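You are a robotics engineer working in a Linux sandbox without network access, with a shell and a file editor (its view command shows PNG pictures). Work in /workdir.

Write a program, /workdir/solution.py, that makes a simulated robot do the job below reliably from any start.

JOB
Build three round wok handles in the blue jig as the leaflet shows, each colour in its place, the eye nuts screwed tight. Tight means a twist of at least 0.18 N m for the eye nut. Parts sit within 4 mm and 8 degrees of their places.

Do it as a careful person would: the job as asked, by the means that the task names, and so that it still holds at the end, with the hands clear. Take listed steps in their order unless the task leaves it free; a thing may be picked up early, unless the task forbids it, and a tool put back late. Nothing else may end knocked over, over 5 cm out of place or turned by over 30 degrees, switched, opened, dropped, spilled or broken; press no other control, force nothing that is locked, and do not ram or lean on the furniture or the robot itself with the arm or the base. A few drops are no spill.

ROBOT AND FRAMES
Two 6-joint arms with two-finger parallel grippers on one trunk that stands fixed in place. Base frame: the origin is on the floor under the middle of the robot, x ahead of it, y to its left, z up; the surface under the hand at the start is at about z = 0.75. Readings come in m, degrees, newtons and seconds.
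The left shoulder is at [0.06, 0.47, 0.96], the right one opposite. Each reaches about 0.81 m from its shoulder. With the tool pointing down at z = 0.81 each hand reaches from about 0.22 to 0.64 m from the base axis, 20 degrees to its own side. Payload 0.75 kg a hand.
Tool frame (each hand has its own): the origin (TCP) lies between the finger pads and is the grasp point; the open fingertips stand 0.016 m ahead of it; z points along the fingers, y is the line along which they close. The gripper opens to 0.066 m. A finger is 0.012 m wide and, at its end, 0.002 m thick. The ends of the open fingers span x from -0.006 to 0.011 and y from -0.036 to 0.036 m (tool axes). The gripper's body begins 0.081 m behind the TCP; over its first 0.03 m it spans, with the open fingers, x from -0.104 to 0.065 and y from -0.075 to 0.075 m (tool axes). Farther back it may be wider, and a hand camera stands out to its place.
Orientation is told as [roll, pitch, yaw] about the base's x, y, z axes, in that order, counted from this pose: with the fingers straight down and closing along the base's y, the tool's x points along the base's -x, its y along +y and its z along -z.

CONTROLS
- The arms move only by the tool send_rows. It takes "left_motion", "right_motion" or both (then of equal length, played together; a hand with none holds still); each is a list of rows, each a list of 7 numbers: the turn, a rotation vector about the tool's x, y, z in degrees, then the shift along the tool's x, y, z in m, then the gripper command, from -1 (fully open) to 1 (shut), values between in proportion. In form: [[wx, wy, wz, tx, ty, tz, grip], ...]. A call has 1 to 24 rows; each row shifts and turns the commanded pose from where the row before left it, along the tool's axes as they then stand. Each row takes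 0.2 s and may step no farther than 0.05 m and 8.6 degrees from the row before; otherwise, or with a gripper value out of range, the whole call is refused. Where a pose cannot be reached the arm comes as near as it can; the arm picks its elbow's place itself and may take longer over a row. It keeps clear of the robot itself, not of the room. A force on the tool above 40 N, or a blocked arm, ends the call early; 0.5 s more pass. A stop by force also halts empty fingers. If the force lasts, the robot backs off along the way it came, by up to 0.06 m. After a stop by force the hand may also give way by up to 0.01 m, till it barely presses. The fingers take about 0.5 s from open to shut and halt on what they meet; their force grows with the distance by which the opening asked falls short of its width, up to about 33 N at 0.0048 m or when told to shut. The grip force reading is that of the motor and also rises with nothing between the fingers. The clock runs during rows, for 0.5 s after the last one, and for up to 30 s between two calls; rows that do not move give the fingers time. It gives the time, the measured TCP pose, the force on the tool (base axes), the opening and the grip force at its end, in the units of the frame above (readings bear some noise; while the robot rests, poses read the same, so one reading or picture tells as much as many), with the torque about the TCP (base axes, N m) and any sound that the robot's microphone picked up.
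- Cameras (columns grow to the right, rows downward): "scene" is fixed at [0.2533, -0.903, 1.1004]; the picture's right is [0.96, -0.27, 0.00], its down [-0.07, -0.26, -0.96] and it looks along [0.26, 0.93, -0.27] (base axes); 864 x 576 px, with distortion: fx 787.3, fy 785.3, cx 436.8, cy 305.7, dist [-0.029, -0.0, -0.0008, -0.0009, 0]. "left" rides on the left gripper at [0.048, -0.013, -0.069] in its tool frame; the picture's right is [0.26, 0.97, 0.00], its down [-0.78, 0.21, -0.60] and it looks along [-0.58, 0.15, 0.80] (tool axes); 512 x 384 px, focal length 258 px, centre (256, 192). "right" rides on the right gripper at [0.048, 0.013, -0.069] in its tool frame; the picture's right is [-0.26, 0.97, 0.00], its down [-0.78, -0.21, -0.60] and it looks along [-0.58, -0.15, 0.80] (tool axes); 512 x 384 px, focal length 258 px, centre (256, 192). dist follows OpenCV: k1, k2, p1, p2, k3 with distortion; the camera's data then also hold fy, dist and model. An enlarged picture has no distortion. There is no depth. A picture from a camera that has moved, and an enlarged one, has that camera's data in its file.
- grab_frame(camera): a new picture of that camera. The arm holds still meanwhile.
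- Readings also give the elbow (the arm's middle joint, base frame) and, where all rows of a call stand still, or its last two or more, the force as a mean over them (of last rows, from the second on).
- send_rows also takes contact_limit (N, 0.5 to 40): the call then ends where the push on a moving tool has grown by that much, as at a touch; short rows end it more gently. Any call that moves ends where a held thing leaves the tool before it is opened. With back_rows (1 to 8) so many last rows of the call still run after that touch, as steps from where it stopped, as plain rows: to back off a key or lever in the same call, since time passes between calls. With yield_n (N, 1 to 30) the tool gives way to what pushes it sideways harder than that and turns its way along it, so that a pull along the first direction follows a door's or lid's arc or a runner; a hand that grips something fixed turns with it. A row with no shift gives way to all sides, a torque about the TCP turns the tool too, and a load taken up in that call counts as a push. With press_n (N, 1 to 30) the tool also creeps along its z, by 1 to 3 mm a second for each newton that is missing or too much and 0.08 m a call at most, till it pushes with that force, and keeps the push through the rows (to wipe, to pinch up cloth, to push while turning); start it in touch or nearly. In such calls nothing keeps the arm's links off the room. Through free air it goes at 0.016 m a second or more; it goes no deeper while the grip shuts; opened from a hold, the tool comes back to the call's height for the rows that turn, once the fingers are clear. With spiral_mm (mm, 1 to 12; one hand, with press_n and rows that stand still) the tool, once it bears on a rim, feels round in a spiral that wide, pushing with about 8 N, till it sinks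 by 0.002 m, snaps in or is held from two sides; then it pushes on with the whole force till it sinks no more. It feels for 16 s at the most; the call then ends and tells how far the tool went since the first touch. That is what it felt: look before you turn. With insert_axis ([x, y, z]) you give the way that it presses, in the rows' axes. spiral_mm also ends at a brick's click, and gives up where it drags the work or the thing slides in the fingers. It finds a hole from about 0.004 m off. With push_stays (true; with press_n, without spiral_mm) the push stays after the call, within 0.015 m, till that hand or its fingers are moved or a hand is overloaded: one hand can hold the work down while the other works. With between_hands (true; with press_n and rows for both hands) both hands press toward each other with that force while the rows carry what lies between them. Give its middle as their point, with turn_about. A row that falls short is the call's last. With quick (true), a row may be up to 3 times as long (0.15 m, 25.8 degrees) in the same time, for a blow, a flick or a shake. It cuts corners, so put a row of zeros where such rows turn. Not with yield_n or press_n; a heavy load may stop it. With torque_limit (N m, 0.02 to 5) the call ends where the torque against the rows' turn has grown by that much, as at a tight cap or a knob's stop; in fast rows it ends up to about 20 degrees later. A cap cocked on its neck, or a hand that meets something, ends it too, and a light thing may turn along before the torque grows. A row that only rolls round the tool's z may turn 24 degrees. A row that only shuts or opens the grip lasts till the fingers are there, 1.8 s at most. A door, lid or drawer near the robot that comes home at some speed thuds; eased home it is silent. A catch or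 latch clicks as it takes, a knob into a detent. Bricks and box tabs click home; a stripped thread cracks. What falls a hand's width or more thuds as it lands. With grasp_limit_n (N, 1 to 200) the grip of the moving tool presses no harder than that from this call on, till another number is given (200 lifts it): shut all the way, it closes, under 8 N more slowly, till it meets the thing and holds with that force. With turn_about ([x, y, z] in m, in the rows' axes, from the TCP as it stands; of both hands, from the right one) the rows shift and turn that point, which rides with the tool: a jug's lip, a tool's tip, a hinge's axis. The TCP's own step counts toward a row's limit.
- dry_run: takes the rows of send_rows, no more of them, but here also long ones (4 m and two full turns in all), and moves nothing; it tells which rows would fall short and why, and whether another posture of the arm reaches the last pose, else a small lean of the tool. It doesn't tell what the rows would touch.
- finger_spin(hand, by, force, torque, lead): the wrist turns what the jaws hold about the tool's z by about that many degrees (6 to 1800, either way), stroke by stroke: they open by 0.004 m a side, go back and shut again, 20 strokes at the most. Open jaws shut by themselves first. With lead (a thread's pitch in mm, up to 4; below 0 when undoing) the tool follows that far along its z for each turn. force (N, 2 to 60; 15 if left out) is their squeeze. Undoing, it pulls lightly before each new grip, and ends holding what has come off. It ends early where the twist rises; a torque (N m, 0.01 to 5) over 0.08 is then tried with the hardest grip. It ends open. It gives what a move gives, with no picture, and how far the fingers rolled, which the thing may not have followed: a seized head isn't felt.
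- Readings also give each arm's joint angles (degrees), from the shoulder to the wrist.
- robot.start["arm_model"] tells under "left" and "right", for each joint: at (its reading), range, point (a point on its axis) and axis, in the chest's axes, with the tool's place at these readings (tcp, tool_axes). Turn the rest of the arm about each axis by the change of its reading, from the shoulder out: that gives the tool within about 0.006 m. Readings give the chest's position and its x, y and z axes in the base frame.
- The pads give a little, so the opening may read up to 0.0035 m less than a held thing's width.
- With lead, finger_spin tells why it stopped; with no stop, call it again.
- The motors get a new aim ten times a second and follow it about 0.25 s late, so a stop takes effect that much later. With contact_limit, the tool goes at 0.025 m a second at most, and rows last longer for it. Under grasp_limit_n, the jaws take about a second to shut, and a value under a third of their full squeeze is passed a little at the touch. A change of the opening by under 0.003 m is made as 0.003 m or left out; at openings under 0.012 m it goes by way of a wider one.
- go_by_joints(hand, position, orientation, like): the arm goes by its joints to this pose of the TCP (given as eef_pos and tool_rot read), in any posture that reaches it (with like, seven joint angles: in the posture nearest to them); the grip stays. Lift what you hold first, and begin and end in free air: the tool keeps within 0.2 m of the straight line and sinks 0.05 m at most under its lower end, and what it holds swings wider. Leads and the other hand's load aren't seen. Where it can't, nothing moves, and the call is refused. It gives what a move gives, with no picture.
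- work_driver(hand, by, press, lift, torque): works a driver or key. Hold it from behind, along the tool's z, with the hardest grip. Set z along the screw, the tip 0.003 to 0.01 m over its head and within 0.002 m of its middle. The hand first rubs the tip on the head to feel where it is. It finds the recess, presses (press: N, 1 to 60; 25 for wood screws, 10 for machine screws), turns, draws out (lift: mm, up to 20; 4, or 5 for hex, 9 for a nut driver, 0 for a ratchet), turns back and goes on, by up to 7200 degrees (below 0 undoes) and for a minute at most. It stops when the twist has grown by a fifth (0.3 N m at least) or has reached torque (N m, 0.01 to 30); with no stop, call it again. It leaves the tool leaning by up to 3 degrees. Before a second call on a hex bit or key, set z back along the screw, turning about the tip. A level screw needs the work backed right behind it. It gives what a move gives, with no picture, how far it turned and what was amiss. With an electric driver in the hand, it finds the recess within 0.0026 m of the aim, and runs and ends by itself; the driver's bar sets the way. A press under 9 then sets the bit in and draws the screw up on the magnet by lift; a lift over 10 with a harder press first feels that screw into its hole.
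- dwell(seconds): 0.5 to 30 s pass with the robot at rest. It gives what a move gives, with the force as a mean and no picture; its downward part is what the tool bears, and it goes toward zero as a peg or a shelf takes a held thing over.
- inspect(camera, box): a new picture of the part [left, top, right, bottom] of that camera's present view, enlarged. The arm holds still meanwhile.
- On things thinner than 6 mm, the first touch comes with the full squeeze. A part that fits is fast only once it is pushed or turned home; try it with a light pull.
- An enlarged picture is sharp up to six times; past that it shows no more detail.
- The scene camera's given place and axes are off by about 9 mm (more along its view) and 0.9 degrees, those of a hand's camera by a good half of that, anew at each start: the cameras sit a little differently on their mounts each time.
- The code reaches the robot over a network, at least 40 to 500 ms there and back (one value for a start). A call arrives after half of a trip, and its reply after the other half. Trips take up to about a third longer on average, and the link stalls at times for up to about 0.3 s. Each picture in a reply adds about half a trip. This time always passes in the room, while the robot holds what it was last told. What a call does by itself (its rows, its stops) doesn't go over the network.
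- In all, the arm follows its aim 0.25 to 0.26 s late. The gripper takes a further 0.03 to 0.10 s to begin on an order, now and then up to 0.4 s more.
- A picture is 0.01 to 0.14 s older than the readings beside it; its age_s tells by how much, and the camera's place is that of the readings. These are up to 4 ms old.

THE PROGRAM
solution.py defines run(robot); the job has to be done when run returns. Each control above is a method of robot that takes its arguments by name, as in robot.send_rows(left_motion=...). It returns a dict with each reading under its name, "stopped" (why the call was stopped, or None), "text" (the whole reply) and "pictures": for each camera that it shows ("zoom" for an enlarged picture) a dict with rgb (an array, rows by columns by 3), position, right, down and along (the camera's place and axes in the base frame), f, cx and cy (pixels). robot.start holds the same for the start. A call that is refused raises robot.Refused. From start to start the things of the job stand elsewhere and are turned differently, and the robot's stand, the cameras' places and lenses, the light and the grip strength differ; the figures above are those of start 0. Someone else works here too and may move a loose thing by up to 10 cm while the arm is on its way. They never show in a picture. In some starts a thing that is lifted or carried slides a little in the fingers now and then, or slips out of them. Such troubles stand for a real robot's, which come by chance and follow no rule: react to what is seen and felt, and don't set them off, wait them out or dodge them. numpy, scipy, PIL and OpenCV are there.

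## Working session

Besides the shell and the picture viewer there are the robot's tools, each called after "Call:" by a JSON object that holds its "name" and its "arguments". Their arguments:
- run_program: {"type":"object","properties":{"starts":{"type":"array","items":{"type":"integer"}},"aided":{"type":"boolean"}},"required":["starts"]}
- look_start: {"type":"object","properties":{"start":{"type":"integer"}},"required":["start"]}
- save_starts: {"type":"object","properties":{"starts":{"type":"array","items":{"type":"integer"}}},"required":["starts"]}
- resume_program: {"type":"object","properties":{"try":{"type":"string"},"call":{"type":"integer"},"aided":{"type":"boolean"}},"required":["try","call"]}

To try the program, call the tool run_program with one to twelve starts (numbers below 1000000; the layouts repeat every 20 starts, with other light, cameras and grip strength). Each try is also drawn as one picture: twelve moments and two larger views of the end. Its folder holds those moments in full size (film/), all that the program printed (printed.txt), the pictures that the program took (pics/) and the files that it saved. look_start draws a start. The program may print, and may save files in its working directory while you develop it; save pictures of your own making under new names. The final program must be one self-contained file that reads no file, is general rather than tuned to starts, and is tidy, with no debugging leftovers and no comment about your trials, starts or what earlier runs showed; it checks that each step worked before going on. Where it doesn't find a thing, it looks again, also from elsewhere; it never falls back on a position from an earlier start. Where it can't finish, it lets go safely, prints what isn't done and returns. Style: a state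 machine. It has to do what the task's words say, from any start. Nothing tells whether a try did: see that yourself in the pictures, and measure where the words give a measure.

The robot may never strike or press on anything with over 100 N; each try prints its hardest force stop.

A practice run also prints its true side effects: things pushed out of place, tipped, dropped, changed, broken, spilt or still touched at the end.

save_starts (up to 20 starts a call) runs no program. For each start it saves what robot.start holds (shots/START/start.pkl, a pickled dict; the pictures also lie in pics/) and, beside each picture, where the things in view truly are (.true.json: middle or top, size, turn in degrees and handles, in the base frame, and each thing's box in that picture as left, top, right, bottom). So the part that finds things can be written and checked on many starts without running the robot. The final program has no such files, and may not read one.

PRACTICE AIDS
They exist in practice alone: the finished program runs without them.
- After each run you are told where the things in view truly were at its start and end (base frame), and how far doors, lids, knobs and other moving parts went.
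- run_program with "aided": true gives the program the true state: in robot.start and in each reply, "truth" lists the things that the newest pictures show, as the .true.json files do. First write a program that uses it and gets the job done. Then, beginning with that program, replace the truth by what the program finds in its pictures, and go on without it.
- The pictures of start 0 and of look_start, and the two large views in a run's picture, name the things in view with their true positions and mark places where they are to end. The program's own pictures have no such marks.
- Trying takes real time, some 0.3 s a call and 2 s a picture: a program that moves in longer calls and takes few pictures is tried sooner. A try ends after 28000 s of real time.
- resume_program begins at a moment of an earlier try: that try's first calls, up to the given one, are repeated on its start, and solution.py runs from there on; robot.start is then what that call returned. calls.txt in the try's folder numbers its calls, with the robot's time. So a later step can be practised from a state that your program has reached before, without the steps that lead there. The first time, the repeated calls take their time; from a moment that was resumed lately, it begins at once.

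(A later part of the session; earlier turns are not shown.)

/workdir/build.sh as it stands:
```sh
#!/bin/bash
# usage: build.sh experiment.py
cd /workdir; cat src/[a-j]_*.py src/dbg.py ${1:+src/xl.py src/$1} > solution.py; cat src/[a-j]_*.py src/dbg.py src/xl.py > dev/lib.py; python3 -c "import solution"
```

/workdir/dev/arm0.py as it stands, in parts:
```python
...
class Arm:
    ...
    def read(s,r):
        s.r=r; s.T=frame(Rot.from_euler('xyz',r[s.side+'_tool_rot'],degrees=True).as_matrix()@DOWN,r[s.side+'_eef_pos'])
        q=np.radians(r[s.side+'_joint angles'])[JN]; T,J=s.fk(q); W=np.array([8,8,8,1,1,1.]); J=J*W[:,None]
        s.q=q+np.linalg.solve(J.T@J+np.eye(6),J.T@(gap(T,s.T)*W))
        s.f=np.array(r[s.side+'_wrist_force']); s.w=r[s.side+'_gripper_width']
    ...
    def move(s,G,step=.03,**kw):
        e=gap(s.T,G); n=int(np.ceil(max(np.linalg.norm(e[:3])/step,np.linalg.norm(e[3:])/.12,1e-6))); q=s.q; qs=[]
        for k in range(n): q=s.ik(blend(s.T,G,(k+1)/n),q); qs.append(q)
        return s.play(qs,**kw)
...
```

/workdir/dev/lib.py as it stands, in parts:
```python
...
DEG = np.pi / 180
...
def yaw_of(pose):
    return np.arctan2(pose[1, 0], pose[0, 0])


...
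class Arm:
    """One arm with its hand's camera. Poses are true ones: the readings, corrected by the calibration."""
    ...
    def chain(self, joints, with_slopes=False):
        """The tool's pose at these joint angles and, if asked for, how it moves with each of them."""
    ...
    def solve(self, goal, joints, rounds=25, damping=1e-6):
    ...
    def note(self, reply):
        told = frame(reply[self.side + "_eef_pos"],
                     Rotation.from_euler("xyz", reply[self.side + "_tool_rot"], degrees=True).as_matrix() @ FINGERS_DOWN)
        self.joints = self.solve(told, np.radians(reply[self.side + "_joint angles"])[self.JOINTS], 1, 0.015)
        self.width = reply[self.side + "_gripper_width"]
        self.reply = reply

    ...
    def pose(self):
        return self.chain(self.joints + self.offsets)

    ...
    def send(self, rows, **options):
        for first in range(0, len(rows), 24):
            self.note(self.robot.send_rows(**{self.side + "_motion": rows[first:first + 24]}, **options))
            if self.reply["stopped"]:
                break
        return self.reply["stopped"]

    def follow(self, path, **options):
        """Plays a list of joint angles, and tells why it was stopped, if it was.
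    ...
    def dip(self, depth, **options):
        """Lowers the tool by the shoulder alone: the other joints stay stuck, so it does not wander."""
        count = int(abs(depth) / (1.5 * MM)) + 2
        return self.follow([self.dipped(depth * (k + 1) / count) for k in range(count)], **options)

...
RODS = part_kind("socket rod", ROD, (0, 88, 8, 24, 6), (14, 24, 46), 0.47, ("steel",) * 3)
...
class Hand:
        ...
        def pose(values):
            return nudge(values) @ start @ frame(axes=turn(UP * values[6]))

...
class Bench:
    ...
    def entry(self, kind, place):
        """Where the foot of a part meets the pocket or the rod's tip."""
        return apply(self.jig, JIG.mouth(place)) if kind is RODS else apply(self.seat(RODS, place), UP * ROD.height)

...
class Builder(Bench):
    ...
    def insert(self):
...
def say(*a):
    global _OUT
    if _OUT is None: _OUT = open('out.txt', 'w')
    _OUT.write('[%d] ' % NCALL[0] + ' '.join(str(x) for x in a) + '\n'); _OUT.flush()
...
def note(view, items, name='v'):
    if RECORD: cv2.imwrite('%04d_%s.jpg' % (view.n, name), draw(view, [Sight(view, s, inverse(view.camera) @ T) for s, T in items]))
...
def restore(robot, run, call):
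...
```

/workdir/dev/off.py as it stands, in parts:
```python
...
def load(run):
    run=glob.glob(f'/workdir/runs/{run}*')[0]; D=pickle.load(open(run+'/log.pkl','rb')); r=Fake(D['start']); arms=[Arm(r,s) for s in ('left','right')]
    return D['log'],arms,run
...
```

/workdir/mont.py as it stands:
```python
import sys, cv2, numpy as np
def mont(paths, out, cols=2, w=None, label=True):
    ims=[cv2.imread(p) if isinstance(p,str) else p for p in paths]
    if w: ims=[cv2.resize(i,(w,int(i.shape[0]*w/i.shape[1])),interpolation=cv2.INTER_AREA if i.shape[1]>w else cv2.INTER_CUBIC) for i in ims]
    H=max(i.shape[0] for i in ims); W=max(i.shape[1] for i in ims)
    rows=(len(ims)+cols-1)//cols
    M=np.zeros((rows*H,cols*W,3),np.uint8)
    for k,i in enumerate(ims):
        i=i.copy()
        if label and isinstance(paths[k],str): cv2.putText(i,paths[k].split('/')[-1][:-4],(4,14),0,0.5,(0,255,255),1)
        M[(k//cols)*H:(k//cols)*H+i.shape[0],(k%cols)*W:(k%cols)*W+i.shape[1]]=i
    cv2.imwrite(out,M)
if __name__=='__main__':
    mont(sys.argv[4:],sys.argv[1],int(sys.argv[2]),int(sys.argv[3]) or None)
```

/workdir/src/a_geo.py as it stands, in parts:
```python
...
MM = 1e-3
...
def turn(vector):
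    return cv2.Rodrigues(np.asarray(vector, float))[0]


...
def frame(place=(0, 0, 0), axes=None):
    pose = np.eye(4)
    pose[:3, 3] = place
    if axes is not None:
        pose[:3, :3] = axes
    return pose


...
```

```bash
cd /workdir; for s in 0 9; do echo == $s; grep -E "TROUBLE|STOP|HEARD|approach|end |verify|entered|deeper|on tip" runs/022_start$s/out.txt | cut -c1-150 | sed 's/\[(\[/(/' ; done | head -150
```

```text
== 0
[74]   found black grip end [ 0.44 -0.27  0.75] 0 0.68
[74]   found beech grip end [ 0.63 -0.19  0.75] -0 0.65
[74]   found green grip end [ 0.49 -0.4   0.75] 0 0.42
[74] approach left steel socket rod to 1 lean 38 az -48 cost 9.8 [0.63 0.29 0.75] t 159.3
[134]   entered True -7.8 (0.498, -0.03, 0.849], -90.0, 1, [0.768, 0.929])]
[134]   deeper 8 fall 4
[138]   verify [-0.05  1.37  0.58] 0.57 (0.498, -0.03, 0.836], -90.0, 0, [0.756, 0.916])]
[138] approach right steel socket rod to 2 lean 26 az 45 cost 0.1 [ 0.5  -0.03  0.76] t 328.6
[214]   entered False -1.6 (0.501, -0.115, 0.855], -98.0, 2, [0.775, 0.935])]
[272]   entered False -1.9 (0.5, -0.114, 0.855], -97.0, 2, [0.774, 0.935])]
[320]   entered False -0.5 (0.502, -0.112, 0.856], -100.0, 2, [0.776, 0.936])]
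[350]   entered False -1.9 (0.5, -0.113, 0.855], -97.0, 2, [0.774, 0.935])]
[369]   entered False -2.2 (0.502, -0.113, 0.854], -97.0, 4, [0.774, 0.935])]
[433]   entered True -14.6 (0.499, -0.114, 0.842], -92.0, 1, [0.762, 0.922])]
[433]   deeper 2 fall 3
[437]   verify [ 0.13 -0.64 -0.01] 0.57 (0.498, -0.115, 0.836], -90.0, 0, [0.756, 0.916])]
[437] approach left steel socket rod to 1 lean 38 az -38 cost 1.5 [0.63 0.23 0.75] t 950.5
[520]   entered True -7.5 (0.497, -0.03, 0.849], -87.0, 1, [0.769, 0.929])]
[520]   deeper 10 fall 2
[524]   verify [0.14 1.04 0.38] 0.54 (0.498, -0.03, 0.836], -90.0, 0, [0.756, 0.916])]
[524] approach left steel socket rod to 0 lean 30 az -28 cost 0.4 [0.63 0.17 0.75] t 1135.5
[571]   entered True -9.9 (0.498, 0.055, 0.846], -90.0, 1, [0.766, 0.926])]
[571]   deeper 6 fall 4
[575]   verify [0.41 1.29 0.71] 0.57 (0.498, 0.055, 0.836], -90.0, 0, [0.756, 0.916])]
[575] approach left steel flame guard to None lean 22 az -17 cost 8.0 [0.52 0.33 0.75] t 1248.7
[597] approach right steel flame guard to 2 lean 22 az 62 cost 0.0 [0.31 0.   0.75] t 1313.5
[617]   entered True -9.3 (0.499, -0.116, 0.912], -179.0, 2, [0.905, 0.919])]
[617]   deeper 72 fall 44
[621]   verify [-0.38 -0.38  1.05] 0.72 (0.498, -0.116, 0.797], -180.0, 0, [0.791, 0.803])]
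[621] approach left steel flame guard to 1 lean 38 az -0 cost 2.6 [0.53 0.19 0.75] t 1381.7
[625] TROUBLE approach the steel flame guard is not where it was
[638] approach left steel flame guard to 1 lean 38 az 9 cost 2.6 [0.56 0.28 0.75] t 1429.3
[667]   entered True -8.7 (0.497, -0.03, 0.913], -152.0, 2, [0.906, 0.92])]
[667]   deeper 26 fall 90
[671]   verify [-0.31  0.64 -0.39] 0.73 (0.498, -0.03, 0.797], -152.0, 0, [0.791, 0.803])]
[671] approach left steel flame guard to 0 lean 22 az -40 cost 0.3 [0.4  0.18 0.75] t 1497.5
[694]   entered True -9.4 (0.497, 0.054, 0.912], -64.0, 3, [0.905, 0.919])]
[694]   deeper 72 fall 44
[698]   verify [-0.21  0.65 -0.11] 0.73 (0.497, 0.055, 0.797], -63.0, 0, [0.791, 0.803])]
[698] approach right black long grip to 2 lean 46 az 31 cost 4.3 [ 0.66 -0.11  0.75] t 1558.8
[721]   entered True -8.9 (0.5, -0.117, 0.937], -63.0, 1, [0.906, 0.968])]
[721]   deeper 102 fall 2
[725]   verify [-0.69  1.23  1.16] 0.76 (0.499, -0.115, 0.834], -63.0, 0, [0.803, 0.865])]
[725] approach right green long grip to 1 lean 30 az -9 cost 0.9 [ 0.57 -0.42  0.75] t 1623.0
[758]   entered True -10.3 (0.497, -0.031, 0.934], -4.0, 3, [0.902, 0.966])]
[758]   deeper 50 fall 53
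[762]   verify [-1.8   1.37  1.1 ] 0.76 (0.497, -0.03, 0.834], -5.0, 0, [0.803, 0.865])]
[762] approach right beech long grip to 0 lean 46 az -8 cost 5.3 [ 0.6  -0.25  0.75] t 1703.8
[791]   entered True -9.8 (0.498, 0.055, 0.935], -47.0, 1, [0.904, 0.966])]
[791]   deeper 44 fall 59
[795]   verify [-2.17  1.82  1.35] 0.65 (0.497, 0.055, 0.834], -46.0, 0, [0.803, 0.865])]
[795] approach left yellow grip band to None lean 22 az -33 cost 8.0 [0.47 0.2  0.75] t 1777.2
[814] approach right yellow grip band to 2 lean 22 az 62 cost 0.0 [ 0.31 -0.    0.75] t 1824.9
[846]   entered True -8.4 (0.499, -0.116, 0.914], -143.0, 3, [0.907, 0.92])]
[846]   deeper 32 fall 11
[850]   verify [-0.18 -1.84 -0.38] 0.73 (0.498, -0.116, 0.871], -143.0, 0, [0.865, 0.877])]
[850] approach left white grip band to 1 lean 38 az -78 cost 3.6 [0.45 0.34 0.75] t 1900.5
[876]   entered True -9.5 (0.496, -0.031, 0.912], -50.0, 2, [0.905, 0.919])]
[876]   deeper 32 fall 9
[880]   verify [-0.01 -0.46  0.83] 0.87 (0.498, -0.03, 0.871], -50.0, 0, [0.865, 0.877])]
[880] approach left red grip band to 0 lean 26 az -38 cost 0.2 [0.47 0.15 0.75] t 1965.4
[909]   entered True -9.3 (0.499, 0.057, 0.913], -103.0, 3, [0.905, 0.92])]
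[909]   deeper 32 fall 10
[913]   verify [ 0.39  2.06 -0.68] 0.84 (0.497, 0.056, 0.871], -103.0, 0, [0.865, 0.877])]
[913] approach right beech grip end to 2 lean 26 az 26 cost 0.1 [ 0.63 -0.19  0.75] t 2036.0
[940]   entered True -9.5 (0.499, -0.116, 0.922], -114.0, 2, [0.906, 0.937])]
[940]   deeper 24 fall 6
[944]   verify [ 0.26 -2.37 -0.01] 0.67 (0.498, -0.116, 0.892], -115.0, 0, [0.877, 0.907])]
[944] approach right black grip end to 1 lean 30 az 57 cost 0.8 [ 0.44 -0.27  0.75] t 2102.2
[973]   entered True -10.5 (0.498, -0.03, 0.921], -115.0, 2, [0.905, 0.936])]
[973]   deeper 22 fall 6
[977]   verify [-0.18 -2.23  0.13] 0.72 (0.498, -0.031, 0.892], -115.0, 0, [0.877, 0.907])]
[977] approach right green grip end to 0 lean 46 az 69 cost 5.6 [ 0.49 -0.4   0.75] t 2171.8
[1000]   entered True -11.0 (0.497, 0.055, 0.921], -128.0, 1, [0.905, 0.936])]
[1000]   deeper 12 fall 16
[1004]   verify [-0.29 -0.89  0.1 ] 0.79 (0.498, 0.055, 0.892], -128.0, 0, [0.877, 0.907])]
[1004] approach right chrome eye nut to 2 lean 16 az 59 cost 1.0 [ 0.37 -0.11  0.75] t 2234.3
[1032]   entered False -4.5 (0.499, -0.113, 0.933], -128.0, 1, [0.913, 0.954])]
[1033]   on tip: aside 0.2 sunk 3.8 0.54 0.63
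[1114] STOP send_rows stopped in row 3 (right hand): the torque grew by the amount asked; the commanded pose is now the measured one
[1119]   verify [ 0.34 -1.5  -1.33] 0.53 (0.498, -0.115, 0.927], -173.0, 0, [0.907, 0.947])]
[1119] approach right chrome eye nut to 1 lean 28 az 88 cost 5.4 [ 0.36 -0.24  0.75] t 2478.7
[1153]   entered False -3.9 (0.498, -0.115, 0.927], -173.0, 0, [0.907, 0.947])]
[1154]   on tip: aside 0.7 sunk 3.9 0.54 0.72
[1157] STOP send_rows stopped in row 9 (right hand): the torque grew by the amount asked; the commanded pose is now the measured one
[1161] STOP send_rows stopped in row 4 (right hand): the force on the tool passed its limit at 40 N (the readings are from after the stop); the comman
[1163]   verify [-0.32 -4.14  4.58] 0.35 (0.498, -0.115, 0.927], -173.0, 0, [0.907, 0.947])]
[1163] approach right chrome eye nut to None lean 8 az 299 cost 13.3 [ 0.41 -0.38  0.75] t 2572.5
[1165] STOP send_rows stopped in row 4 (right hand): the force on the tool passed its limit at 41 N (the readings are from after the stop); the comman
[1166] STOP send_rows stopped in row 4 (right hand): the force on the tool passed its limit at 40 N (the readings are from after the stop); the comman
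[1167] STOP send_rows stopped in row 5 (right hand): the force on the tool passed its limit at 40 N (the readings are from after the stop); the comman
[1167] TROUBLE approach the right arm is stopped on its way
[1169] STOP send_rows stopped in row 3 (right hand): the force on the tool passed its limit at 40 N (the readings are from after the stop); the comman
[1170] STOP send_rows stopped in row 5 (right hand): the force on the tool passed its limit at 40 N (the readings are from after the stop); the comman
[1183] approach right chrome eye nut to None lean 8 az 93 cost 13.5 [ 0.41 -0.38  0.75] t 2631.9
[1202] approach left chrome eye nut to 0 lean 24 az 270 cost 2.7 [ 0.31 -0.    0.75] t 2675.4
[1245]   entered False -4.3 (0.498, -0.115, 0.927], -173.0, 0, [0.907, 0.947])]
[1246]   on tip: aside -0.6 sunk 3.8 0.68 0.59
[1249] STOP send_rows stopped in row 9 (left hand): the torque grew by the amount asked; the commanded pose is now the measured one
[1254]   verify [2.69 3.26 3.66] 0.68 (0.498, -0.115, 0.927], -173.0, 0, [0.907, 0.947])]
[1257] end 2788.6 170.984182162
== 9
[77]   found beech grip end [ 0.56 -0.2   0.75] -0 0.60
[77]   found black grip end [ 0.56 -0.32  0.75] 0 0.58
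[77]   found green grip end [ 0.54 -0.4   0.75] 0 0.53
[77] approach left steel socket rod to 1 lean 38 az -48 cost 9.8 [0.63 0.28 0.75] t 162.0
[152]   entered True -11.3 (0.498, -0.03, 0.845], -90.0, 0, [0.766, 0.925])]
[152]   deeper 6 fall 2
[156]   verify [ 2.24 -1.14  0.51] 0.70 (0.498, -0.03, 0.836], -91.0, 0, [0.756, 0.916])]
[156] approach right steel socket rod to 2 lean 26 az 45 cost 0.0 [ 0.5  -0.03  0.76] t 353.0
[219]   entered True -13.6 (0.5, -0.115, 0.844], -90.0, 2, [0.764, 0.924])]
[219]   deeper 4 fall 2
[223]   verify [ 0.1   0.4  -0.24] 0.64 (0.498, -0.115, 0.836], -90.0, 0, [0.756, 0.916])]
[223] approach left steel socket rod to 1 lean 38 az -39 cost 1.7 [0.63 0.22 0.75] t 493.4
[251]   entered False -2.2 (0.498, -0.03, 0.854], -87.0, 0, [0.775, 0.934])]
[261]   entered False -1.9 (0.497, -0.03, 0.855], -87.0, 0, [0.775, 0.935])]
[292]   entered True -7.8 (0.497, -0.03, 0.849], -88.0, 1, [0.769, 0.929])]
[292]   deeper 8 fall 4
[296]   verify [ 0.12 -0.52 -0.04] 0.59 (0.498, -0.03, 0.836], -89.0, 0, [0.756, 0.916])]
[296] approach left steel socket rod to 0 lean 34 az -29 cost 0.8 [0.63 0.16 0.75] t 663.3
[356]   entered True -10.4 (0.496, 0.055, 0.846], -90.0, 1, [0.766, 0.926])]
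[356]   deeper 6 fall 3
[360]   verify [ 1.05 -0.45 -0.76] 0.52 (0.498, 0.055, 0.836], -91.0, 0, [0.756, 0.916])]
[360] approach left steel flame guard to None lean 22 az -17 cost 8.0 [0.56 0.32 0.75] t 794.2
[379] approach right steel flame guard to 2 lean 22 az 61 cost 0.0 [ 0.31 -0.02  0.75] t 854.5
[412]   entered True -9.7 (0.498, -0.115, 0.912], -157.0, 3, [0.905, 0.919])]
[412]   deeper 72 fall 43
[416]   verify [-0.91  0.47  0.07] 0.76 (0.497, -0.115, 0.797], -155.0, 0, [0.791, 0.803])]
[416] approach left steel flame guard to 1 lean 38 az -56 cost 3.1 [0.56 0.23 0.75] t 938.6
[437]   entered True -9.9 (0.497, -0.029, 0.912], -81.0, 2, [0.905, 0.919])]
[437]   deeper 22 fall 93
[439] HEARD : thud
[441]   verify [ 0.26  0.99 -0.47] 0.74 (0.497, -0.03, 0.797], -82.0, 0, [0.791, 0.803])]
[441] approach left steel flame guard to 0 lean 34 az -35 cost 7.3 [0.62 0.08 0.75] t 995.2
[469]   entered True -9.9 (0.495, 0.055, 0.912], -78.0, 1, [0.906, 0.918])]
[469]   deeper 110 fall 5
[474]   verify [ 0.79 -0.25 -0.51] 0.73 (0.498, 0.055, 0.797], -79.0, 0, [0.791, 0.803])]
[474] approach right black long grip to 2 lean 34 az 63 cost 2.1 [ 0.61 -0.12  0.75] t 1067.6
[503]   entered False 2.0 (0.501, -0.113, 0.947], -123.0, 2, [0.915, 0.978])]
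[512]   entered True -10.4 (0.495, -0.116, 0.934], -123.0, 1, [0.902, 0.965])]
[512]   deeper 100 fall 3
[516]   verify [-1.96  1.7   0.74] 0.69 (0.497, -0.115, 0.834], -123.0, 0, [0.803, 0.865])]
[516] approach right green long grip to 1 lean 30 az 25 cost 0.6 [ 0.67 -0.37  0.75] t 1156.4
[551]   entered True -9.6 (0.498, -0.03, 0.934], -85.0, 2, [0.903, 0.966])]
[551]   deeper 68 fall 35
[555]   verify [-2.26  1.84  1.17] 0.81 (0.497, -0.03, 0.834], -81.0, 0, [0.803, 0.865])]
[555] approach right beech long grip to 0 lean 46 az -14 cost 4.7 [ 0.63 -0.3   0.75] t 1237.1
[585]   entered True -9.6 (0.497, 0.056, 0.935], -53.0, 1, [0.904, 0.966])]
[585]   deeper 46 fall 57
```

View /workdir/runs/022_start0/film.png

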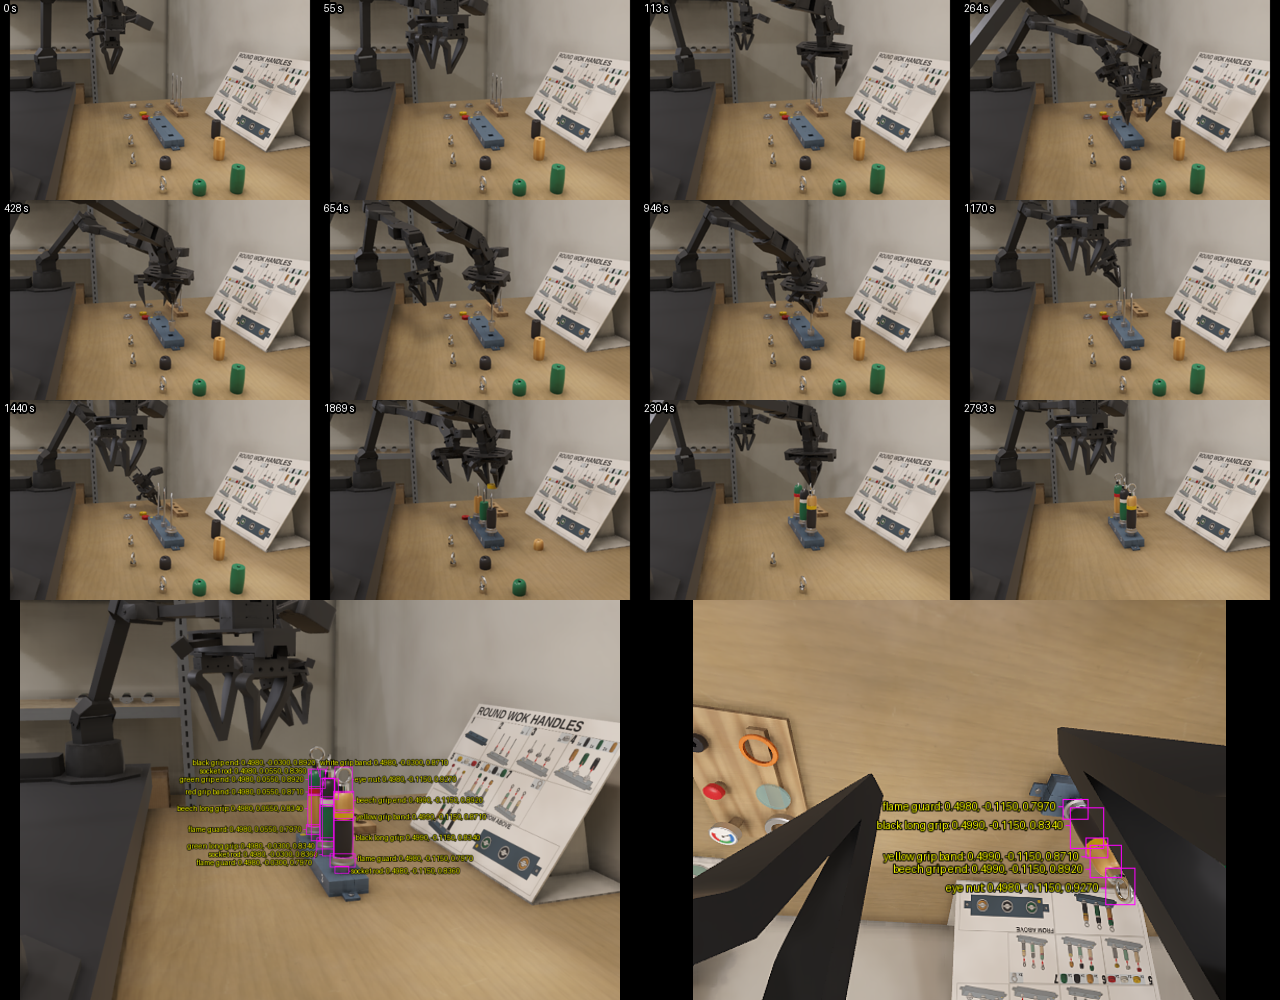

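```bash
cd /workdir; awk -F'[][]' '$2>=80 && $2<=275' runs/022_start0/out.txt | grep -E "measure|miss|entered|post_w|grip off" | cut -c1-170 | sed 's/\[(\[/(/'
```

```text
[82]   grip off [ 0.72 -0.65  0.96]
[91] post_watcher
[97]   measure [ 0.98 -1.19] tilt [-0.45  1.31] spin [0.61 1.43] sup [0.67 0.95 0.63 0.86] dz [3.47 0.69] det -1.00
[97]   miss [-1.69  1.84] gap 15.2
[107]   measure [ 3.07 -4.63] tilt [0.11 0.09] spin [0.08 0.05] sup [0.64 0.87 0.66 0.95] dz [2.08 0.78] det 1.00
[107]   miss [ 0.34 -1.52] gap 15.7
[117]   measure [ 1.65 -3.83] tilt [0.12 0.18] spin [0.47 0.18] sup [0.67 0.95 0.66 0.83] dz [5.22 0.77] det -1.00
[117]   miss [-1.33 -0.45] gap 17.1
[127]   measure [ 0.92 -1.75] tilt [-0.04  0.08] spin [ 0.27 -0.92] sup [0.64 0.89 0.69 0.95] dz [1.27 1.21] det 1.00
[127]   miss [-1.27  0.72] gap 12.4
[133]   measure [ 2.08 -2.76] tilt [0.55 0.24] spin [-0.55  0.56] sup [0.63 0.95 0.63 0.85] dz [2.92 0.76] det -1.00
[133]   miss [-0.34 -0.02] gap 13.8
[134]   entered True -7.8 (0.498, -0.03, 0.849], -90.0, 1, [0.768, 0.929])]
[147]   grip off [0.59 1.19 0.16]
[152] post_watcher
[160]   measure [3.52 0.58] tilt [-1.95  0.33] spin [-0.52 -1.95] sup [0.38 0.87 0.57 0.8 ] dz [2.85 0.39] det -0.96
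[160]   miss [-0.4  -2.49] gap 16.1
[170]   measure [2.17 3.89] tilt [ 0.13 -0.22] spin [2.05 0.95] sup [0.53 0.8  0.35 0.87] dz [2.35 0.2 ] det 0.96
[170]   miss [-2.04  0.68] gap 17.3
[180]   measure [2.99 1.64] tilt [ 0.52 -0.28] spin [1.77 0.99] sup [0.38 0.88 0.5  0.82] dz [2.48 0.71] det -0.96
[180]   miss [-0.06 -0.67] gap 12.3
[186]   measure [2.77 2.5 ] tilt [ 0.5  -0.77] spin [4.45 2.6 ] sup [0.54 0.82 0.36 0.87] dz [1.71 0.23] det 0.96
[186]   miss [-0.43  0.07] gap 13.0
[192]   measure [4.96 3.02] tilt [-0.18 -0.21] spin [-0.11 -2.37] sup [0.37 0.88 0.51 0.82] dz [2.21 0.38] det -0.96
[192]   miss [1.54 0.33] gap 14.1
[202]   measure [1.37 2.76] tilt [ 0.42 -0.63] spin [-1.45  0.57] sup [0.53 0.79 0.4  0.86] dz [2.97 0.43] det 0.96
[202]   miss [-1.95  0.16] gap 13.6
[212]   measure [3.22 1.6 ] tilt [0.35 0.15] spin [ 0.13 -1.92] sup [0.38 0.88 0.52 0.78] dz [1.96 0.48] det -0.96
[212]   miss [ 0.33 -0.65] gap 11.8
[214]   entered False -1.6 (0.501, -0.115, 0.855], -98.0, 2, [0.775, 0.935])]
[215] post_watcher
[222]   measure [1.18 1.4 ] tilt [1.36 0.53] spin [0.2  1.72] sup [0.45 0.91 0.49 0.77] dz [1.75 0.47] det -0.96
[222]   miss [-1.73 -0.88] gap 11.9
[232]   measure [5.76 3.77] tilt [-0.83 -0.98] spin [-1.08  0.41] sup [0.49 0.79 0.4  0.87] dz [1.46 0.43] det 0.96
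[232]   miss [2.28 1.02] gap 14.4
[242]   measure [6.33 2.81] tilt [-1.37 -0.44] spin [ 0.52 -1.48] sup [0.37 0.88 0.49 0.83] dz [3.46 0.25] det -0.96
[242]   miss [ 2.51 -0.22] gap 15.8
[252]   measure [3.08 3.26] tilt [-0.98 -0.68] spin [-0.8   0.41] sup [0.49 0.81 0.38 0.87] dz [1.64 0.22] det 0.96
[252]   miss [-0.89  0.09] gap 16.5
[262]   measure [2.95 0.67] tilt [-0.4  -0.58] spin [0.62 1.82] sup [0.36 0.87 0.48 0.81] dz [2.61 0.55] det -0.96
[262]   miss [-0.51 -2.08] gap 14.2
[270]   measure [3.8  2.59] tilt [-0.75 -1.48] spin [0.36 1.5 ] sup [0.45 0.72 0.39 0.86] dz [1.58 0.27] det 0.96
[270]   miss [ 0.55 -0.01] gap 13.4
[272]   entered False -1.9 (0.5, -0.114, 0.855], -97.0, 2, [0.774, 0.935])]
[273] post_watcher
```

```bash
cd /workdir; awk -F'[][]' '$2>=1030' runs/022_start0/out.txt | grep -E "stroke|step|regrip|STOP|approach" | cut -c1-130 | sed 's/\[(\[/(/' | tail -42; echo; grep -E "stroke|step|regrip|STOP|TROUBLE|eye nut|on tip" runs/022_start9/out.txt | cut -c1-130 | tail -42
```

```text
[1048]   regrip 0 [-0.53 -0.13  0.59] 0.0025
[1050]   stroke 2 180 0.12 0.0019 [ 1.9  -4.75 28.99]
[1054]   regrip 0 [-0.73  0.15 -0.44] 0.0022
[1056]   stroke 3 179 0.16 0.0019 [ 1.65 -5.45 28.57]
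[1060]   regrip 1 [-0.38 -0.95  0.43] 0.0022
[1062]   stroke 4 179 0.15 0.0019 [ 2.2  -5.45 28.06]
[1066]   regrip 1 [-0.39 -0.31  0.26] 0.0022
[1068]   stroke 5 179 0.15 0.0019 [ 1.75 -5.61 28.16]
[1074]   regrip 1 [-0.23  0.3   1.55] 0.0025
[1076]   stroke 6 180 0.11 0.0019 [ 1.49 -4.45 27.41]
[1081]   regrip 0 [0.01 0.61 0.98] 0.0022
[1083]   stroke 7 179 0.10 0.0019 [ 2.55 -4.   26.37]
[1087]   regrip 1 [-0.24 -0.25 -0.15] 0.0022
[1089]   stroke 8 179 0.14 0.0019 [ 2.3  -4.9  26.12]
[1093]   regrip 1 [-0.47 -0.64  0.03] 0.0019
[1095]   stroke 9 179 0.16 0.0019 [ 3.78 -6.24 25.36]
[1100]   regrip 1 [0.31 0.16 1.37] 0.0025
[1102]   stroke 10 179 0.07 0.0019 [ 2.33 -4.05 25.4 ]
[1106]   regrip 1 [-0.16  0.2   0.67] 0.0022
[1108]   stroke 11 179 0.24 0.0019 [ 1.79 -5.24 24.85]
[1112]   regrip 1 [0.55 0.12 1.61] 0.0025
[1114] STOP send_rows stopped in row 3 (right hand): the torque grew by the amount asked; the commanded pose is now the measured o
[1114]   stroke 12 41 -0.03 0.0025 [ 0.26 -0.21 27.25]
[1115]     step 50 0.70 0.0031
[1119] approach right chrome eye nut to 1 lean 28 az 88 cost 5.4 [ 0.36 -0.24  0.75] t 2478.7
[1157] STOP send_rows stopped in row 9 (right hand): the torque grew by the amount asked; the commanded pose is now the measured o
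[1157]   stroke 0 159 -0.17 0.0028 [ 6.6  -7.82 25.74]
[1158]     step 169 0.26 0.0028
[1159]     step 173 0.60 0.0025
[1161] STOP send_rows stopped in row 4 (right hand): the force on the tool passed its limit at 40 N (the readings are from after t
[1163] approach right chrome eye nut to None lean 8 az 299 cost 13.3 [ 0.41 -0.38  0.75] t 2572.5
[1165] STOP send_rows stopped in row 4 (right hand): the force on the tool passed its limit at 41 N (the readings are from after t
[1166] STOP send_rows stopped in row 4 (right hand): the force on the tool passed its limit at 40 N (the readings are from after t
[1167] STOP send_rows stopped in row 5 (right hand): the force on the tool passed its limit at 40 N (the readings are from after t
[1167] TROUBLE approach the right arm is stopped on its way
[1169] STOP send_rows stopped in row 3 (right hand): the force on the tool passed its limit at 40 N (the readings are from after t
[1170] STOP send_rows stopped in row 5 (right hand): the force on the tool passed its limit at 40 N (the readings are from after t
[1183] approach right chrome eye nut to None lean 8 az 93 cost 13.5 [ 0.41 -0.38  0.75] t 2631.9
[1202] approach left chrome eye nut to 0 lean 24 az 270 cost 2.7 [ 0.31 -0.    0.75] t 2675.4
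[1249] STOP send_rows stopped in row 9 (left hand): the torque grew by the amount asked; the commanded pose is now the measured on
[1249]   stroke 0 164 0.03 0.0019 [-11.41 -12.25  28.64]
[1250]     step 173 0.56 0.0019

[887]   regrip 1 [-0.13  0.69  0.23] 0.002
[889]   stroke 8 179 0.08 0.002 [ 2.21 -4.99 26.2 ]
[893]   regrip 1 [-0.88 -0.3   1.  ] 0.0037
[895]   stroke 9 180 0.11 0.002 [ 1.82 -4.5  25.62]
[899]   regrip 0 [-0.75 -0.95 -0.31] 0.004
[901]   stroke 10 179 0.00 0.0037 [-1.01 -2.46 23.92]
[905]   regrip 1 [-0.37 -1.4  -1.39] 0.004
[907]   stroke 11 179 0.12 0.0037 [-1.38 -0.89 22.64]
[912]   regrip 1 [-0.5  -0.53  1.03] 0.0025
[914] STOP send_rows stopped in row 3 (right hand): the torque grew by the amount asked; the commanded pose is now the measured on
[914]   stroke 12 39 0.03 0.0025 [ 1.85 -1.9  26.77]
[915]     step 49 0.64 0.0035
[919] approach right chrome eye nut to 1 lean 28 az 86 cost 4.6 [ 0.45 -0.23  0.75] t 2018.2
[955]   on tip: aside 1.0 sunk 3.9 0.62 0.71
[958] STOP send_rows stopped in row 9 (right hand): the torque grew by the amount asked; the commanded pose is now the measured on
[958]   stroke 0 174 0.15 0.002 [ 13.58 -13.75  27.19]
[963]   regrip 6 [-0.05 -0.22 -0.09] 0.002
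[965]   stroke 1 179 0.17 0.002 [ 3.9  -4.9  28.01]
[969]   regrip 1 [-0.89 -0.76 -2.06] 0.0032
[971]   stroke 2 179 0.02 0.002 [-1.64  0.01 27.61]
[976]   regrip 1 [-0.92  0.33  1.07] 0.0025
[978]   stroke 3 179 0.20 0.002 [  8.61 -10.02  28.42]
[982]   regrip 1 [ 1.05 -0.22 -0.49] 0.002
[984]   stroke 4 179 0.17 0.002 [ 4.91 -3.74 26.94]
[992]   regrip 1 [0.23 1.45 1.59] 0.0025
[994] STOP send_rows stopped in row 9 (right hand): the torque grew by the amount asked; the commanded pose is now the measured on
[994]   stroke 5 172 -0.01 0.0018 [ 12.19 -12.68  24.31]
[1002]   regrip 8 [-0.3   0.16 -0.59] 0.002
[1004]   stroke 6 179 0.09 0.0022 [ 4.03 -2.15 25.73]
[1010]   regrip 1 [-0.43 -0.88 -2.15] 0.0032
[1012]   stroke 7 179 0.07 0.0037 [-0.58 -1.15 24.82]
[1016]   regrip 1 [ 0.27 -0.27 -2.15] 0.0032
[1018] STOP send_rows stopped in row 9 (right hand): the torque grew by the amount asked; the commanded pose is now the measured o
[1018]   stroke 8 171 -0.03 0.0018 [ 11.7  -15.22  22.41]
[1019]     step 179 0.59 0.0018
[1021] STOP send_rows stopped in row 3 (right hand): the force on the tool passed its limit at 40 N (the readings are from after t
[1023] approach right chrome eye nut to None lean 8 az 89 cost 13.5 [ 0.42 -0.36  0.75] t 2233.8
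[1025] STOP send_rows stopped in row 3 (right hand): the force on the tool passed its limit at 40 N (the readings are from after t
[1030] TROUBLE approach the chrome eye nut is not where it was
[1031] TROUBLE search_nearby there is no free way for the right hand
[1031] TROUBLE search_everywhere there is no free way for the right hand
[1031] TROUBLE search_everywhere there is no free way for the right hand
```

```bash
cd /workdir; cat dev/off.py; cat > dev/t20.py <<'EOF'
import sys; sys.path.insert(0,'dev')
from lib import *
import lib, re
run='022_start0'
D=pickle.load(open(f'runs/{run}/log.pkl','rb')); S=pickle.load(open(f'runs/{run}/states.pkl','rb'))
calls={e['n']:e for e in D['log'] if e['kind']=='call'}
print(np.degrees(Arm(type('R',(),dict(start=D['start'],Refused=Exception)),'right').limits))
meas={int(m[1]):(np.array(m[2].split(),float)) for m in re.finditer(r'\[(\d+)\]   measure \[([^\]]*)\]',open(f'runs/{run}/out.txt').read())}
class R: start=D['start']
for c0,c1 in ((91,134),(152,272)):
    b,_=restore(R,run,c0); arm=b.move.arm; e=b.entry(RODS,b.move.place)
    for n in range(c0,c1):
        if n in calls and calls[n]['name']=='send_rows' and arm.side+'_motion' in calls[n]['kw']:
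            arm.note(calls[n]['r']); T=arm.pose@b.in_hand
            if c0==152 and n<215: print(n, len(calls[n]['kw'][arm.side+'_motion']), (T[:3,3]-e)*1e3, T[:2,2]/DEG, '%.1f'%(yaw_of(T)/DEG))
        if n in meas:
            arm.note(calls[n-1]['r']); T=arm.pose@b.in_hand
            print('   meas',n,meas[n],'bias',meas[n]-(T[:2,3]-e[:2])*1e3)
EOF
python3 dev/t20.py
```

```text
import os; os.environ['OMP_NUM_THREADS']=os.environ['OPENBLAS_NUM_THREADS']='1'
import sys; sys.path.insert(0,'/workdir/dev'); sys.path.insert(0,'/workdir')
import lib; from lib import *; import json, glob; from mont import mont
lib.RECORD=False
class Fake:
    def __init__(s,start): s.start=start
def load(run):
    run=glob.glob(f'/workdir/runs/{run}*')[0]; D=pickle.load(open(run+'/log.pkl','rb')); r=Fake(D['start']); arms=[Arm(r,s) for s in ('left','right')]
    return D['log'],arms,run
def mk(l,arms,adopt=False,mask=True):
    a=arms[l['side']=='right']
    if adopt: a.offsets,a.mount=l['offsets'],l['mount']
    v=View({**l['pic'],'rgb':cv2.imdecode(l['pic']['rgb'],1)},a,l['joints'],l['width']); v.n=l['n']
    if mask: v.leave_out_fingers(a.chain(v.joints+a.offsets),v.width)
    return v
def truth(st):
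    T={}
    for f in glob.glob(f'/workdir/shots/{st%20}/pics/*.true.json'):
        for t in json.load(open(f))['things']: T[t['name'],tuple(t['centre'])]=t
    return list(T.values())
def survey(run):
    log,arms,d=load(run); S=pickle.load(open(d+'/states.pkl','rb')); k=[k for k in S if S[k]['state']=='take_stock'][0]
    b,_=restore(Fake(pickle.load(open(d+'/log.pkl','rb'))['start']),run,k)
    b.views=[mk(l,b.arms) for l in log if l['kind']=='pic' and 17<l['n']<=k]
    T={}
    for l in log:
        if l['kind']=='call':
            for t in l['r'].get('truth') or []: T[t['name'],tuple(t['centre'])]=t
    return b,list(T.values())
[[-175.  175.]
 [-104.   70.]
 [   2.  178.]
 [-175.  175.]
 [-105.  126.]
 [-175.  175.]]
   meas 97 [ 0.98 -1.19] bias [0.42 0.26]
   meas 107 [ 3.07 -4.63] bias [0.55 0.18]
   meas 117 [ 1.65 -3.83] bias [-0.59  0.12]
   meas 127 [ 0.92 -1.75] bias [ 0.59 -0.49]
   meas 133 [ 2.08 -2.76] bias [-0.39  0.13]
152 5 [ 0.19  0.82 16.61] [ 0.01 -0.22] 0.2
   meas 160 [3.52 0.58] bias [ 1.99 -1.6 ]
161 5 [ 0.08  4.63 17.44] [ 2.01 -0.61] 1.5
162 5 [ 1.64  3.08 16.89] [ 1.88 -0.75] 1.5
163 5 [ 1.69  2.5  16.93] [ 1.71 -0.43] 1.5
164 5 [-0.94  3.36 17.41] [ 2.15 -0.32] 1.5
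165 5 [-0.08  4.62 18.07] [ 2.05 -0.63] 1.3
   meas 170 [2.17 3.89] bias [ 1.63 -1.23]
171 5 [ 1.46  4.46 14.93] [ 1.81 -0.94] 1.3
172 5 [ 2.02  1.35 14.08] [ 2.15 -0.6 ] 1.3
173 5 [ 2.42  2.39 14.33] [ 1.81 -0.52] 1.3
174 5 [-0.38  3.84 12.74] [ 2.14 -0.72] 1.2
175 5 [ 0.41  2.78 13.12] [ 2.01 -0.44] 1.3
   meas 180 [2.99 1.64] bias [ 1.95 -1.46]
181 5 [ 0.66  3.41 13.6 ] [ 1.94 -0.54] 1.4
   meas 186 [2.77 2.5 ] bias [ 1.57 -0.71]
187 5 [ 1.38  3.46 14.83] [1.62 0.02] -2.1
   meas 192 [4.96 3.02] bias [ 2.09 -2.08]
193 5 [ 0.84  4.14 13.31] [1.42 0.16] -2.5
194 5 [-2.    3.11 11.92] [1.96 0.25] -1.8
195 5 [-0.76  1.84 12.63] [1.75 0.19] -2.1
196 5 [ 0.26  3.6  14.58] [ 1.65 -0.15] -2.1
197 5 [-0.44  2.99 14.35] [ 1.82 -0.05] -2.1
   meas 202 [1.37 2.76] bias [ 1.58 -0.65]
203 5 [ 0.8   2.99 15.66] [ 1.59 -0.1 ] -2.1
204 5 [ 1.05  2.29 16.26] [1.88 0.03] -2.0
205 5 [ 3.45  3.   16.05] [ 1.51 -0.16] -2.5
206 5 [ 2.01  3.04 13.32] [1.82 0.04] -1.9
207 5 [ 1.87  3.29 12.39] [ 1.83 -0.21] -2.3
   meas 212 [3.22 1.6 ] bias [ 2.23 -1.6 ]
213 17 [-3.07 -0.15 -0.47] [3.13 0.76] -2.2
214 9 [-2.05  0.77 -1.02] [3.17 0.82] -2.1
   meas 222 [1.18 1.4 ] bias [ 0.71 -1.65]
   meas 232 [5.76 3.77] bias [ 1.49 -1.65]
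   meas 242 [6.33 2.81] bias [ 1.49 -3.16]
   meas 252 [3.08 3.26] bias [ 0.97 -1.48]
   meas 262 [2.95 0.67] bias [ 0.68 -2.18]
   meas 270 [3.8  2.59] bias [ 1.77 -1.32]
```

```bash
cd /workdir; ls runs/022_start0/01[4-7]*.jpg; grep -E "^\[(14[0-9]|15[0-9])\]" runs/022_start0/out.txt | cut -c1-170; python3 mont.py v/a.png 2 600 $(ls runs/022_start0/01[5-7]*.jpg | tail -5 | head -4)
```

```text
runs/022_start0/0143_v.jpg
runs/022_start0/0150_v.jpg
runs/022_start0/0154_v.jpg
runs/022_start0/0157_v.jpg
runs/022_start0/0160_v.jpg
runs/022_start0/0166_v.jpg
runs/022_start0/0167_v.jpg
runs/022_start0/0170_v.jpg
runs/022_start0/0176_v.jpg
runs/022_start0/0177_v.jpg
[143]   standing [-0.27  0.64  0.  ] 5.9 0.60 0.00 [([0.498, -0.03, 0.836], -90.0, 0, [0.756, 0.916])]
[147]   grip off [0.59 1.19 0.16]
[150]   in hand [-3.5  -0.06  1.91] [-0.33 -1.19 -1.13] 0.58 0.005 [([0.497, -0.032, 0.865], -90.0, 2, [0.785, 0.945])]
[152] post_watcher
[154]   in hand [-0.35 -0.01  0.76] [-0.25 -0.49 -0.72] 0.59 0.005 [([0.498, -0.116, 0.873], -97.0, 2, [0.793, 0.953])]
```

View /workdir/v/a.png

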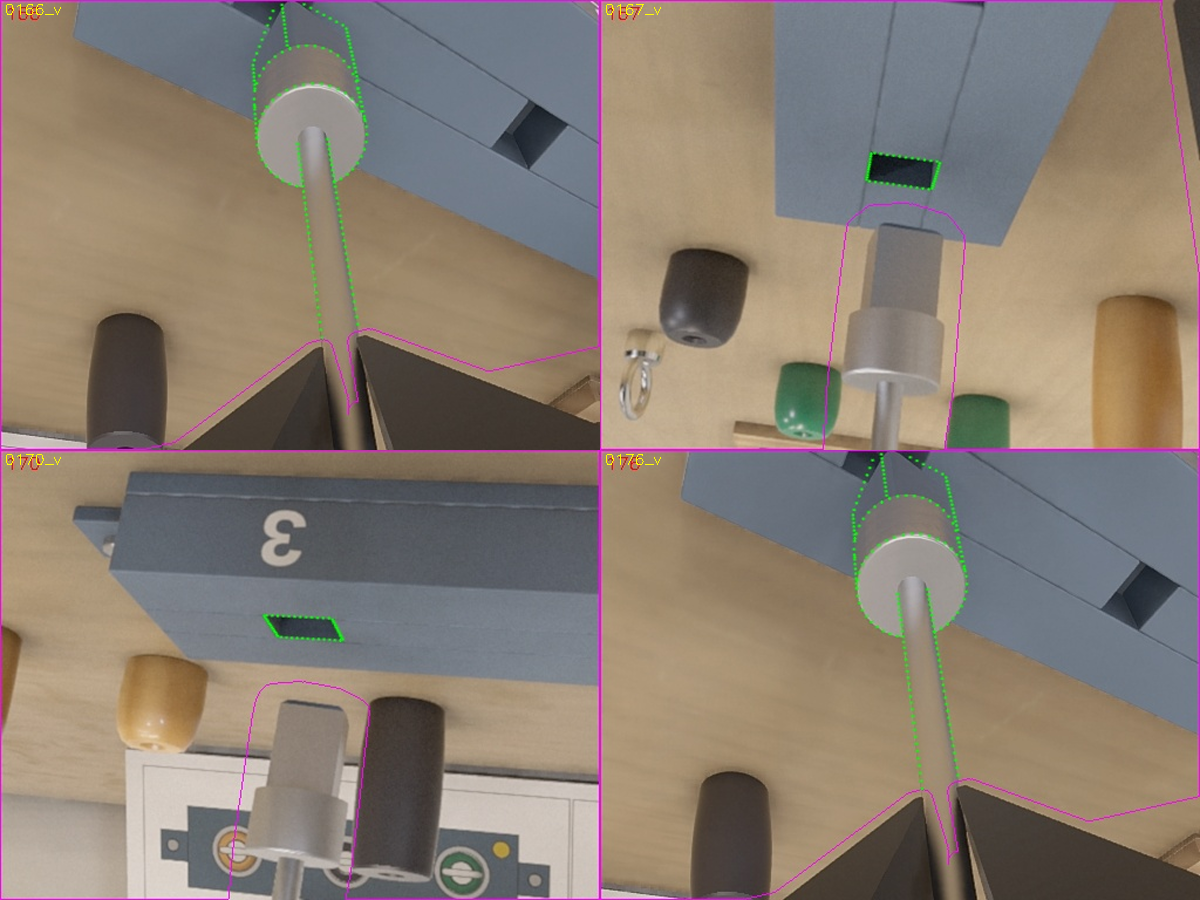

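```bash
cd /workdir; cat > dev/t21.py <<'EOF'
import sys; sys.path.insert(0,'dev')
from off import *
import matplotlib; matplotlib.use('Agg')
EOF
python3 -c "import matplotlib" ; cat > dev/t21.py <<'EOF'
import sys; sys.path.insert(0,'dev')
from off import *
rec={0:[],1:[]}
for run in ('022_start0','022_start9'):
    log,arms,d=load(run)
    for l in log:
        if l['kind']!='call' or 'left_eef_pos' not in l['r']: continue
        for k,a in enumerate(arms):
            rows=l['kw'].get(a.side+'_motion'); q0=a.joints.copy(); a.note(l['r'])
            if rows and len(rows)==5 and l['name']=='send_rows':
                P=a.chain(q0); qs=[]
                for r in rows:
                    P=P@frame(r[3:6],turn(np.radians(r[:3]))); qs.append(a.solve(P,q0)-q0)
                if abs(qs[-1]).max()<1.2*DEG: rec[k].append((qs[-1]/DEG,(a.joints-q0)/DEG))
for k in rec:
    C,A=map(np.array,zip(*rec[k])); print('arm',k,len(C))
    for j in range(6):
        out=[]
        for lo,hi in ((0,.004),(.004,.05),(.05,.1),(.1,.2),(.2,.4),(.4,1.2)):
            m=(abs(C[:,j])>=lo)&(abs(C[:,j])<hi); s=np.sign(C[m,j])+(C[m,j]==0)
            e=(A[m,j]-C[m,j])*s
            out.append('%3d %5.2f±%.2f'%(m.sum(),e.mean(),e.std()) if m.sum()>2 else ' '*14)
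        print(j,' | '.join(out))
EOF
python3 dev/t21.py
```

```text
arm 0 236
0  13  0.02±0.04 |  87  0.00±0.06 |  66 -0.01±0.08 |  56 -0.01±0.10 |  11 -0.01±0.10 |   3  0.20±0.12
1  62  0.00±0.03 |                |  33 -0.01±0.14 |  68 -0.08±0.11 |  30 -0.11±0.18 |  43 -0.30±0.44
2  14  0.01±0.25 |  22  0.19±0.31 |  21  0.03±0.23 |  48 -0.04±0.32 |  62  0.05±0.35 |  69  0.06±0.34
3  14  0.10±0.25 |  33 -0.01±0.25 |  40 -0.01±0.20 |  64  0.08±0.20 |  55  0.13±0.28 |  30  0.23±0.38
4  12 -0.03±0.19 |  27  0.08±0.32 |  35 -0.03±0.32 |  43  0.10±0.31 |  71  0.16±0.26 |  48  0.13±0.28
5  15  0.09±0.38 |  26  0.01±0.20 |  36 -0.04±0.21 |  54  0.04±0.26 |  63  0.10±0.31 |  42  0.28±0.40
arm 1 325
0  17 -0.01±0.06 | 115  0.01±0.06 |  86 -0.00±0.08 |  82 -0.01±0.11 |  22 -0.01±0.10 |   3  0.04±0.02
1 121  0.01±0.03 |                |  55 -0.03±0.10 |  74 -0.02±0.14 |  37 -0.06±0.20 |  38 -0.06±0.36
2  21 -0.05±0.19 |  38  0.02±0.15 |  32  0.05±0.18 |  79 -0.01±0.24 |  92 -0.03±0.24 |  63  0.08±0.33
3   7  0.02±0.13 |  63  0.03±0.23 |  83  0.04±0.18 |  76  0.02±0.19 |  71  0.08±0.28 |  25  0.18±0.28
4   9 -0.00±0.16 |  38  0.02±0.22 |  53  0.01±0.23 |  76  0.07±0.24 |  94  0.01±0.23 |  55  0.06±0.27
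5  11  0.07±0.21 |  34  0.06±0.25 |  58 -0.05±0.25 |  91  0.03±0.27 |  80  0.03±0.29 |  51  0.25±0.38Traceback (most recent call last):
  File "<string>", line 1, in <module>
    import matplotlib
ModuleNotFoundError: No module named 'matplotlib'
```

```bash
cd /workdir; cat > src/x11.py <<'EOF'
def run2(robot):
    b, _ = restore(robot, '022_start0', 152); arm = b.move.arm
    arm.dip(-10 * MM); home = arm.joints.copy(); rng = np.random.default_rng(0)
    for mode in ('follow', 'plain1', 'plain3'):
        for j in (0, 2, 3, 4):
            E = []
            for k in range(10):
                q0 = arm.joints.copy(); d = np.eye(6)[j] * rng.uniform(.1, .4) * DEG * (-1 if q0[j] > home[j] else 1)
                if mode == 'follow': arm.follow([q0 + d])
                else:
                    n = int(mode[-1]); P = [arm.chain(q0 + d * i / n) for i in range(n + 1)]
                    arm.send([r for a, c in zip(P, P[1:]) for r in arm.rows(a, c)])
                E.append((arm.joints - q0 - d) / DEG * np.sign(d[j]))
            say(mode, j, 'mean %.2f' % np.mean(E, 0)[j], 'rms', np.sqrt(np.mean(np.square(E), 0)), np.array(E)[:, j])
EOF
./build.sh x11.py
```

```text
(no output)
```

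Call:
{"name": "resume_program", "arguments": {"try": "022_start0", "call": 152}}

```text
start 0: the program ran to its end; ended at 537 s after 121 calls; force stops 0; side effects: rg rod0 is still touched; picture: runs/023_start0/film.png
truly, at the start (base frame, m): socket rod middle [0.623, 0.285, 0.834], turned -90.0 degrees; flame guard middle [0.521, 0.33, 0.756], turned -104.0 degrees; beech long grip middle [0.597, -0.258, 0.781], turned -105.0 degrees; red grip band middle [0.467, 0.146, 0.756], turned -98.0 degrees; green grip end middle [0.48, -0.403, 0.765], turned -107.0 degrees; socket rod middle [0.623, 0.225, 0.834], turned -90.0 degrees; flame guard middle [0.399, 0.179, 0.756], turned -61.0 degrees; green long grip middle [0.564, -0.418, 0.781], turned -58.0 degrees; white grip band middle [0.445, 0.338, 0.756], turned -80.0 degrees; black grip end middle [0.437, -0.272, 0.765], turned -103.0 degrees; socket rod middle [0.623, 0.165, 0.834], turned -90.0 degrees; flame guard middle [0.53, 0.192, 0.756], turned -102.0 degrees; black long grip middle [0.657, -0.11, 0.781], turned -70.0 degrees; yellow grip band middle [0.467, 0.201, 0.756], turned -92.0 degrees; beech grip end middle [0.626, -0.196, 0.765], turned -127.0 degrees; eye nut middle [0.369, -0.112, 0.77], turned -124.0 degrees
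truly, at the end (base frame, m): socket rod middle [0.499, -0.118, 0.883], turned -96.0 degrees; flame guard middle [0.521, 0.33, 0.756], turned -104.0 degrees; beech long grip middle [0.597, -0.258, 0.781], turned -105.0 degrees; red grip band middle [0.467, 0.146, 0.756], turned -98.0 degrees; green grip end middle [0.48, -0.403, 0.765], turned -107.0 degrees; socket rod middle [0.623, 0.225, 0.834], turned -90.0 degrees; flame guard middle [0.399, 0.179, 0.756], turned -61.0 degrees; green long grip middle [0.564, -0.418, 0.781], turned -58.0 degrees; white grip band middle [0.445, 0.338, 0.756], turned -80.0 degrees; black grip end middle [0.437, -0.272, 0.765], turned -103.0 degrees; socket rod middle [0.623, 0.165, 0.834], turned -90.0 degrees; flame guard middle [0.53, 0.192, 0.756], turned -102.0 degrees; black long grip middle [0.657, -0.11, 0.781], turned -70.0 degrees; yellow grip band middle [0.467, 0.201, 0.756], turned -92.0 degrees; beech grip end middle [0.626, -0.196, 0.765], turned -127.0 degrees; eye nut middle [0.369, -0.112, 0.77], turned -124.0 degrees
```

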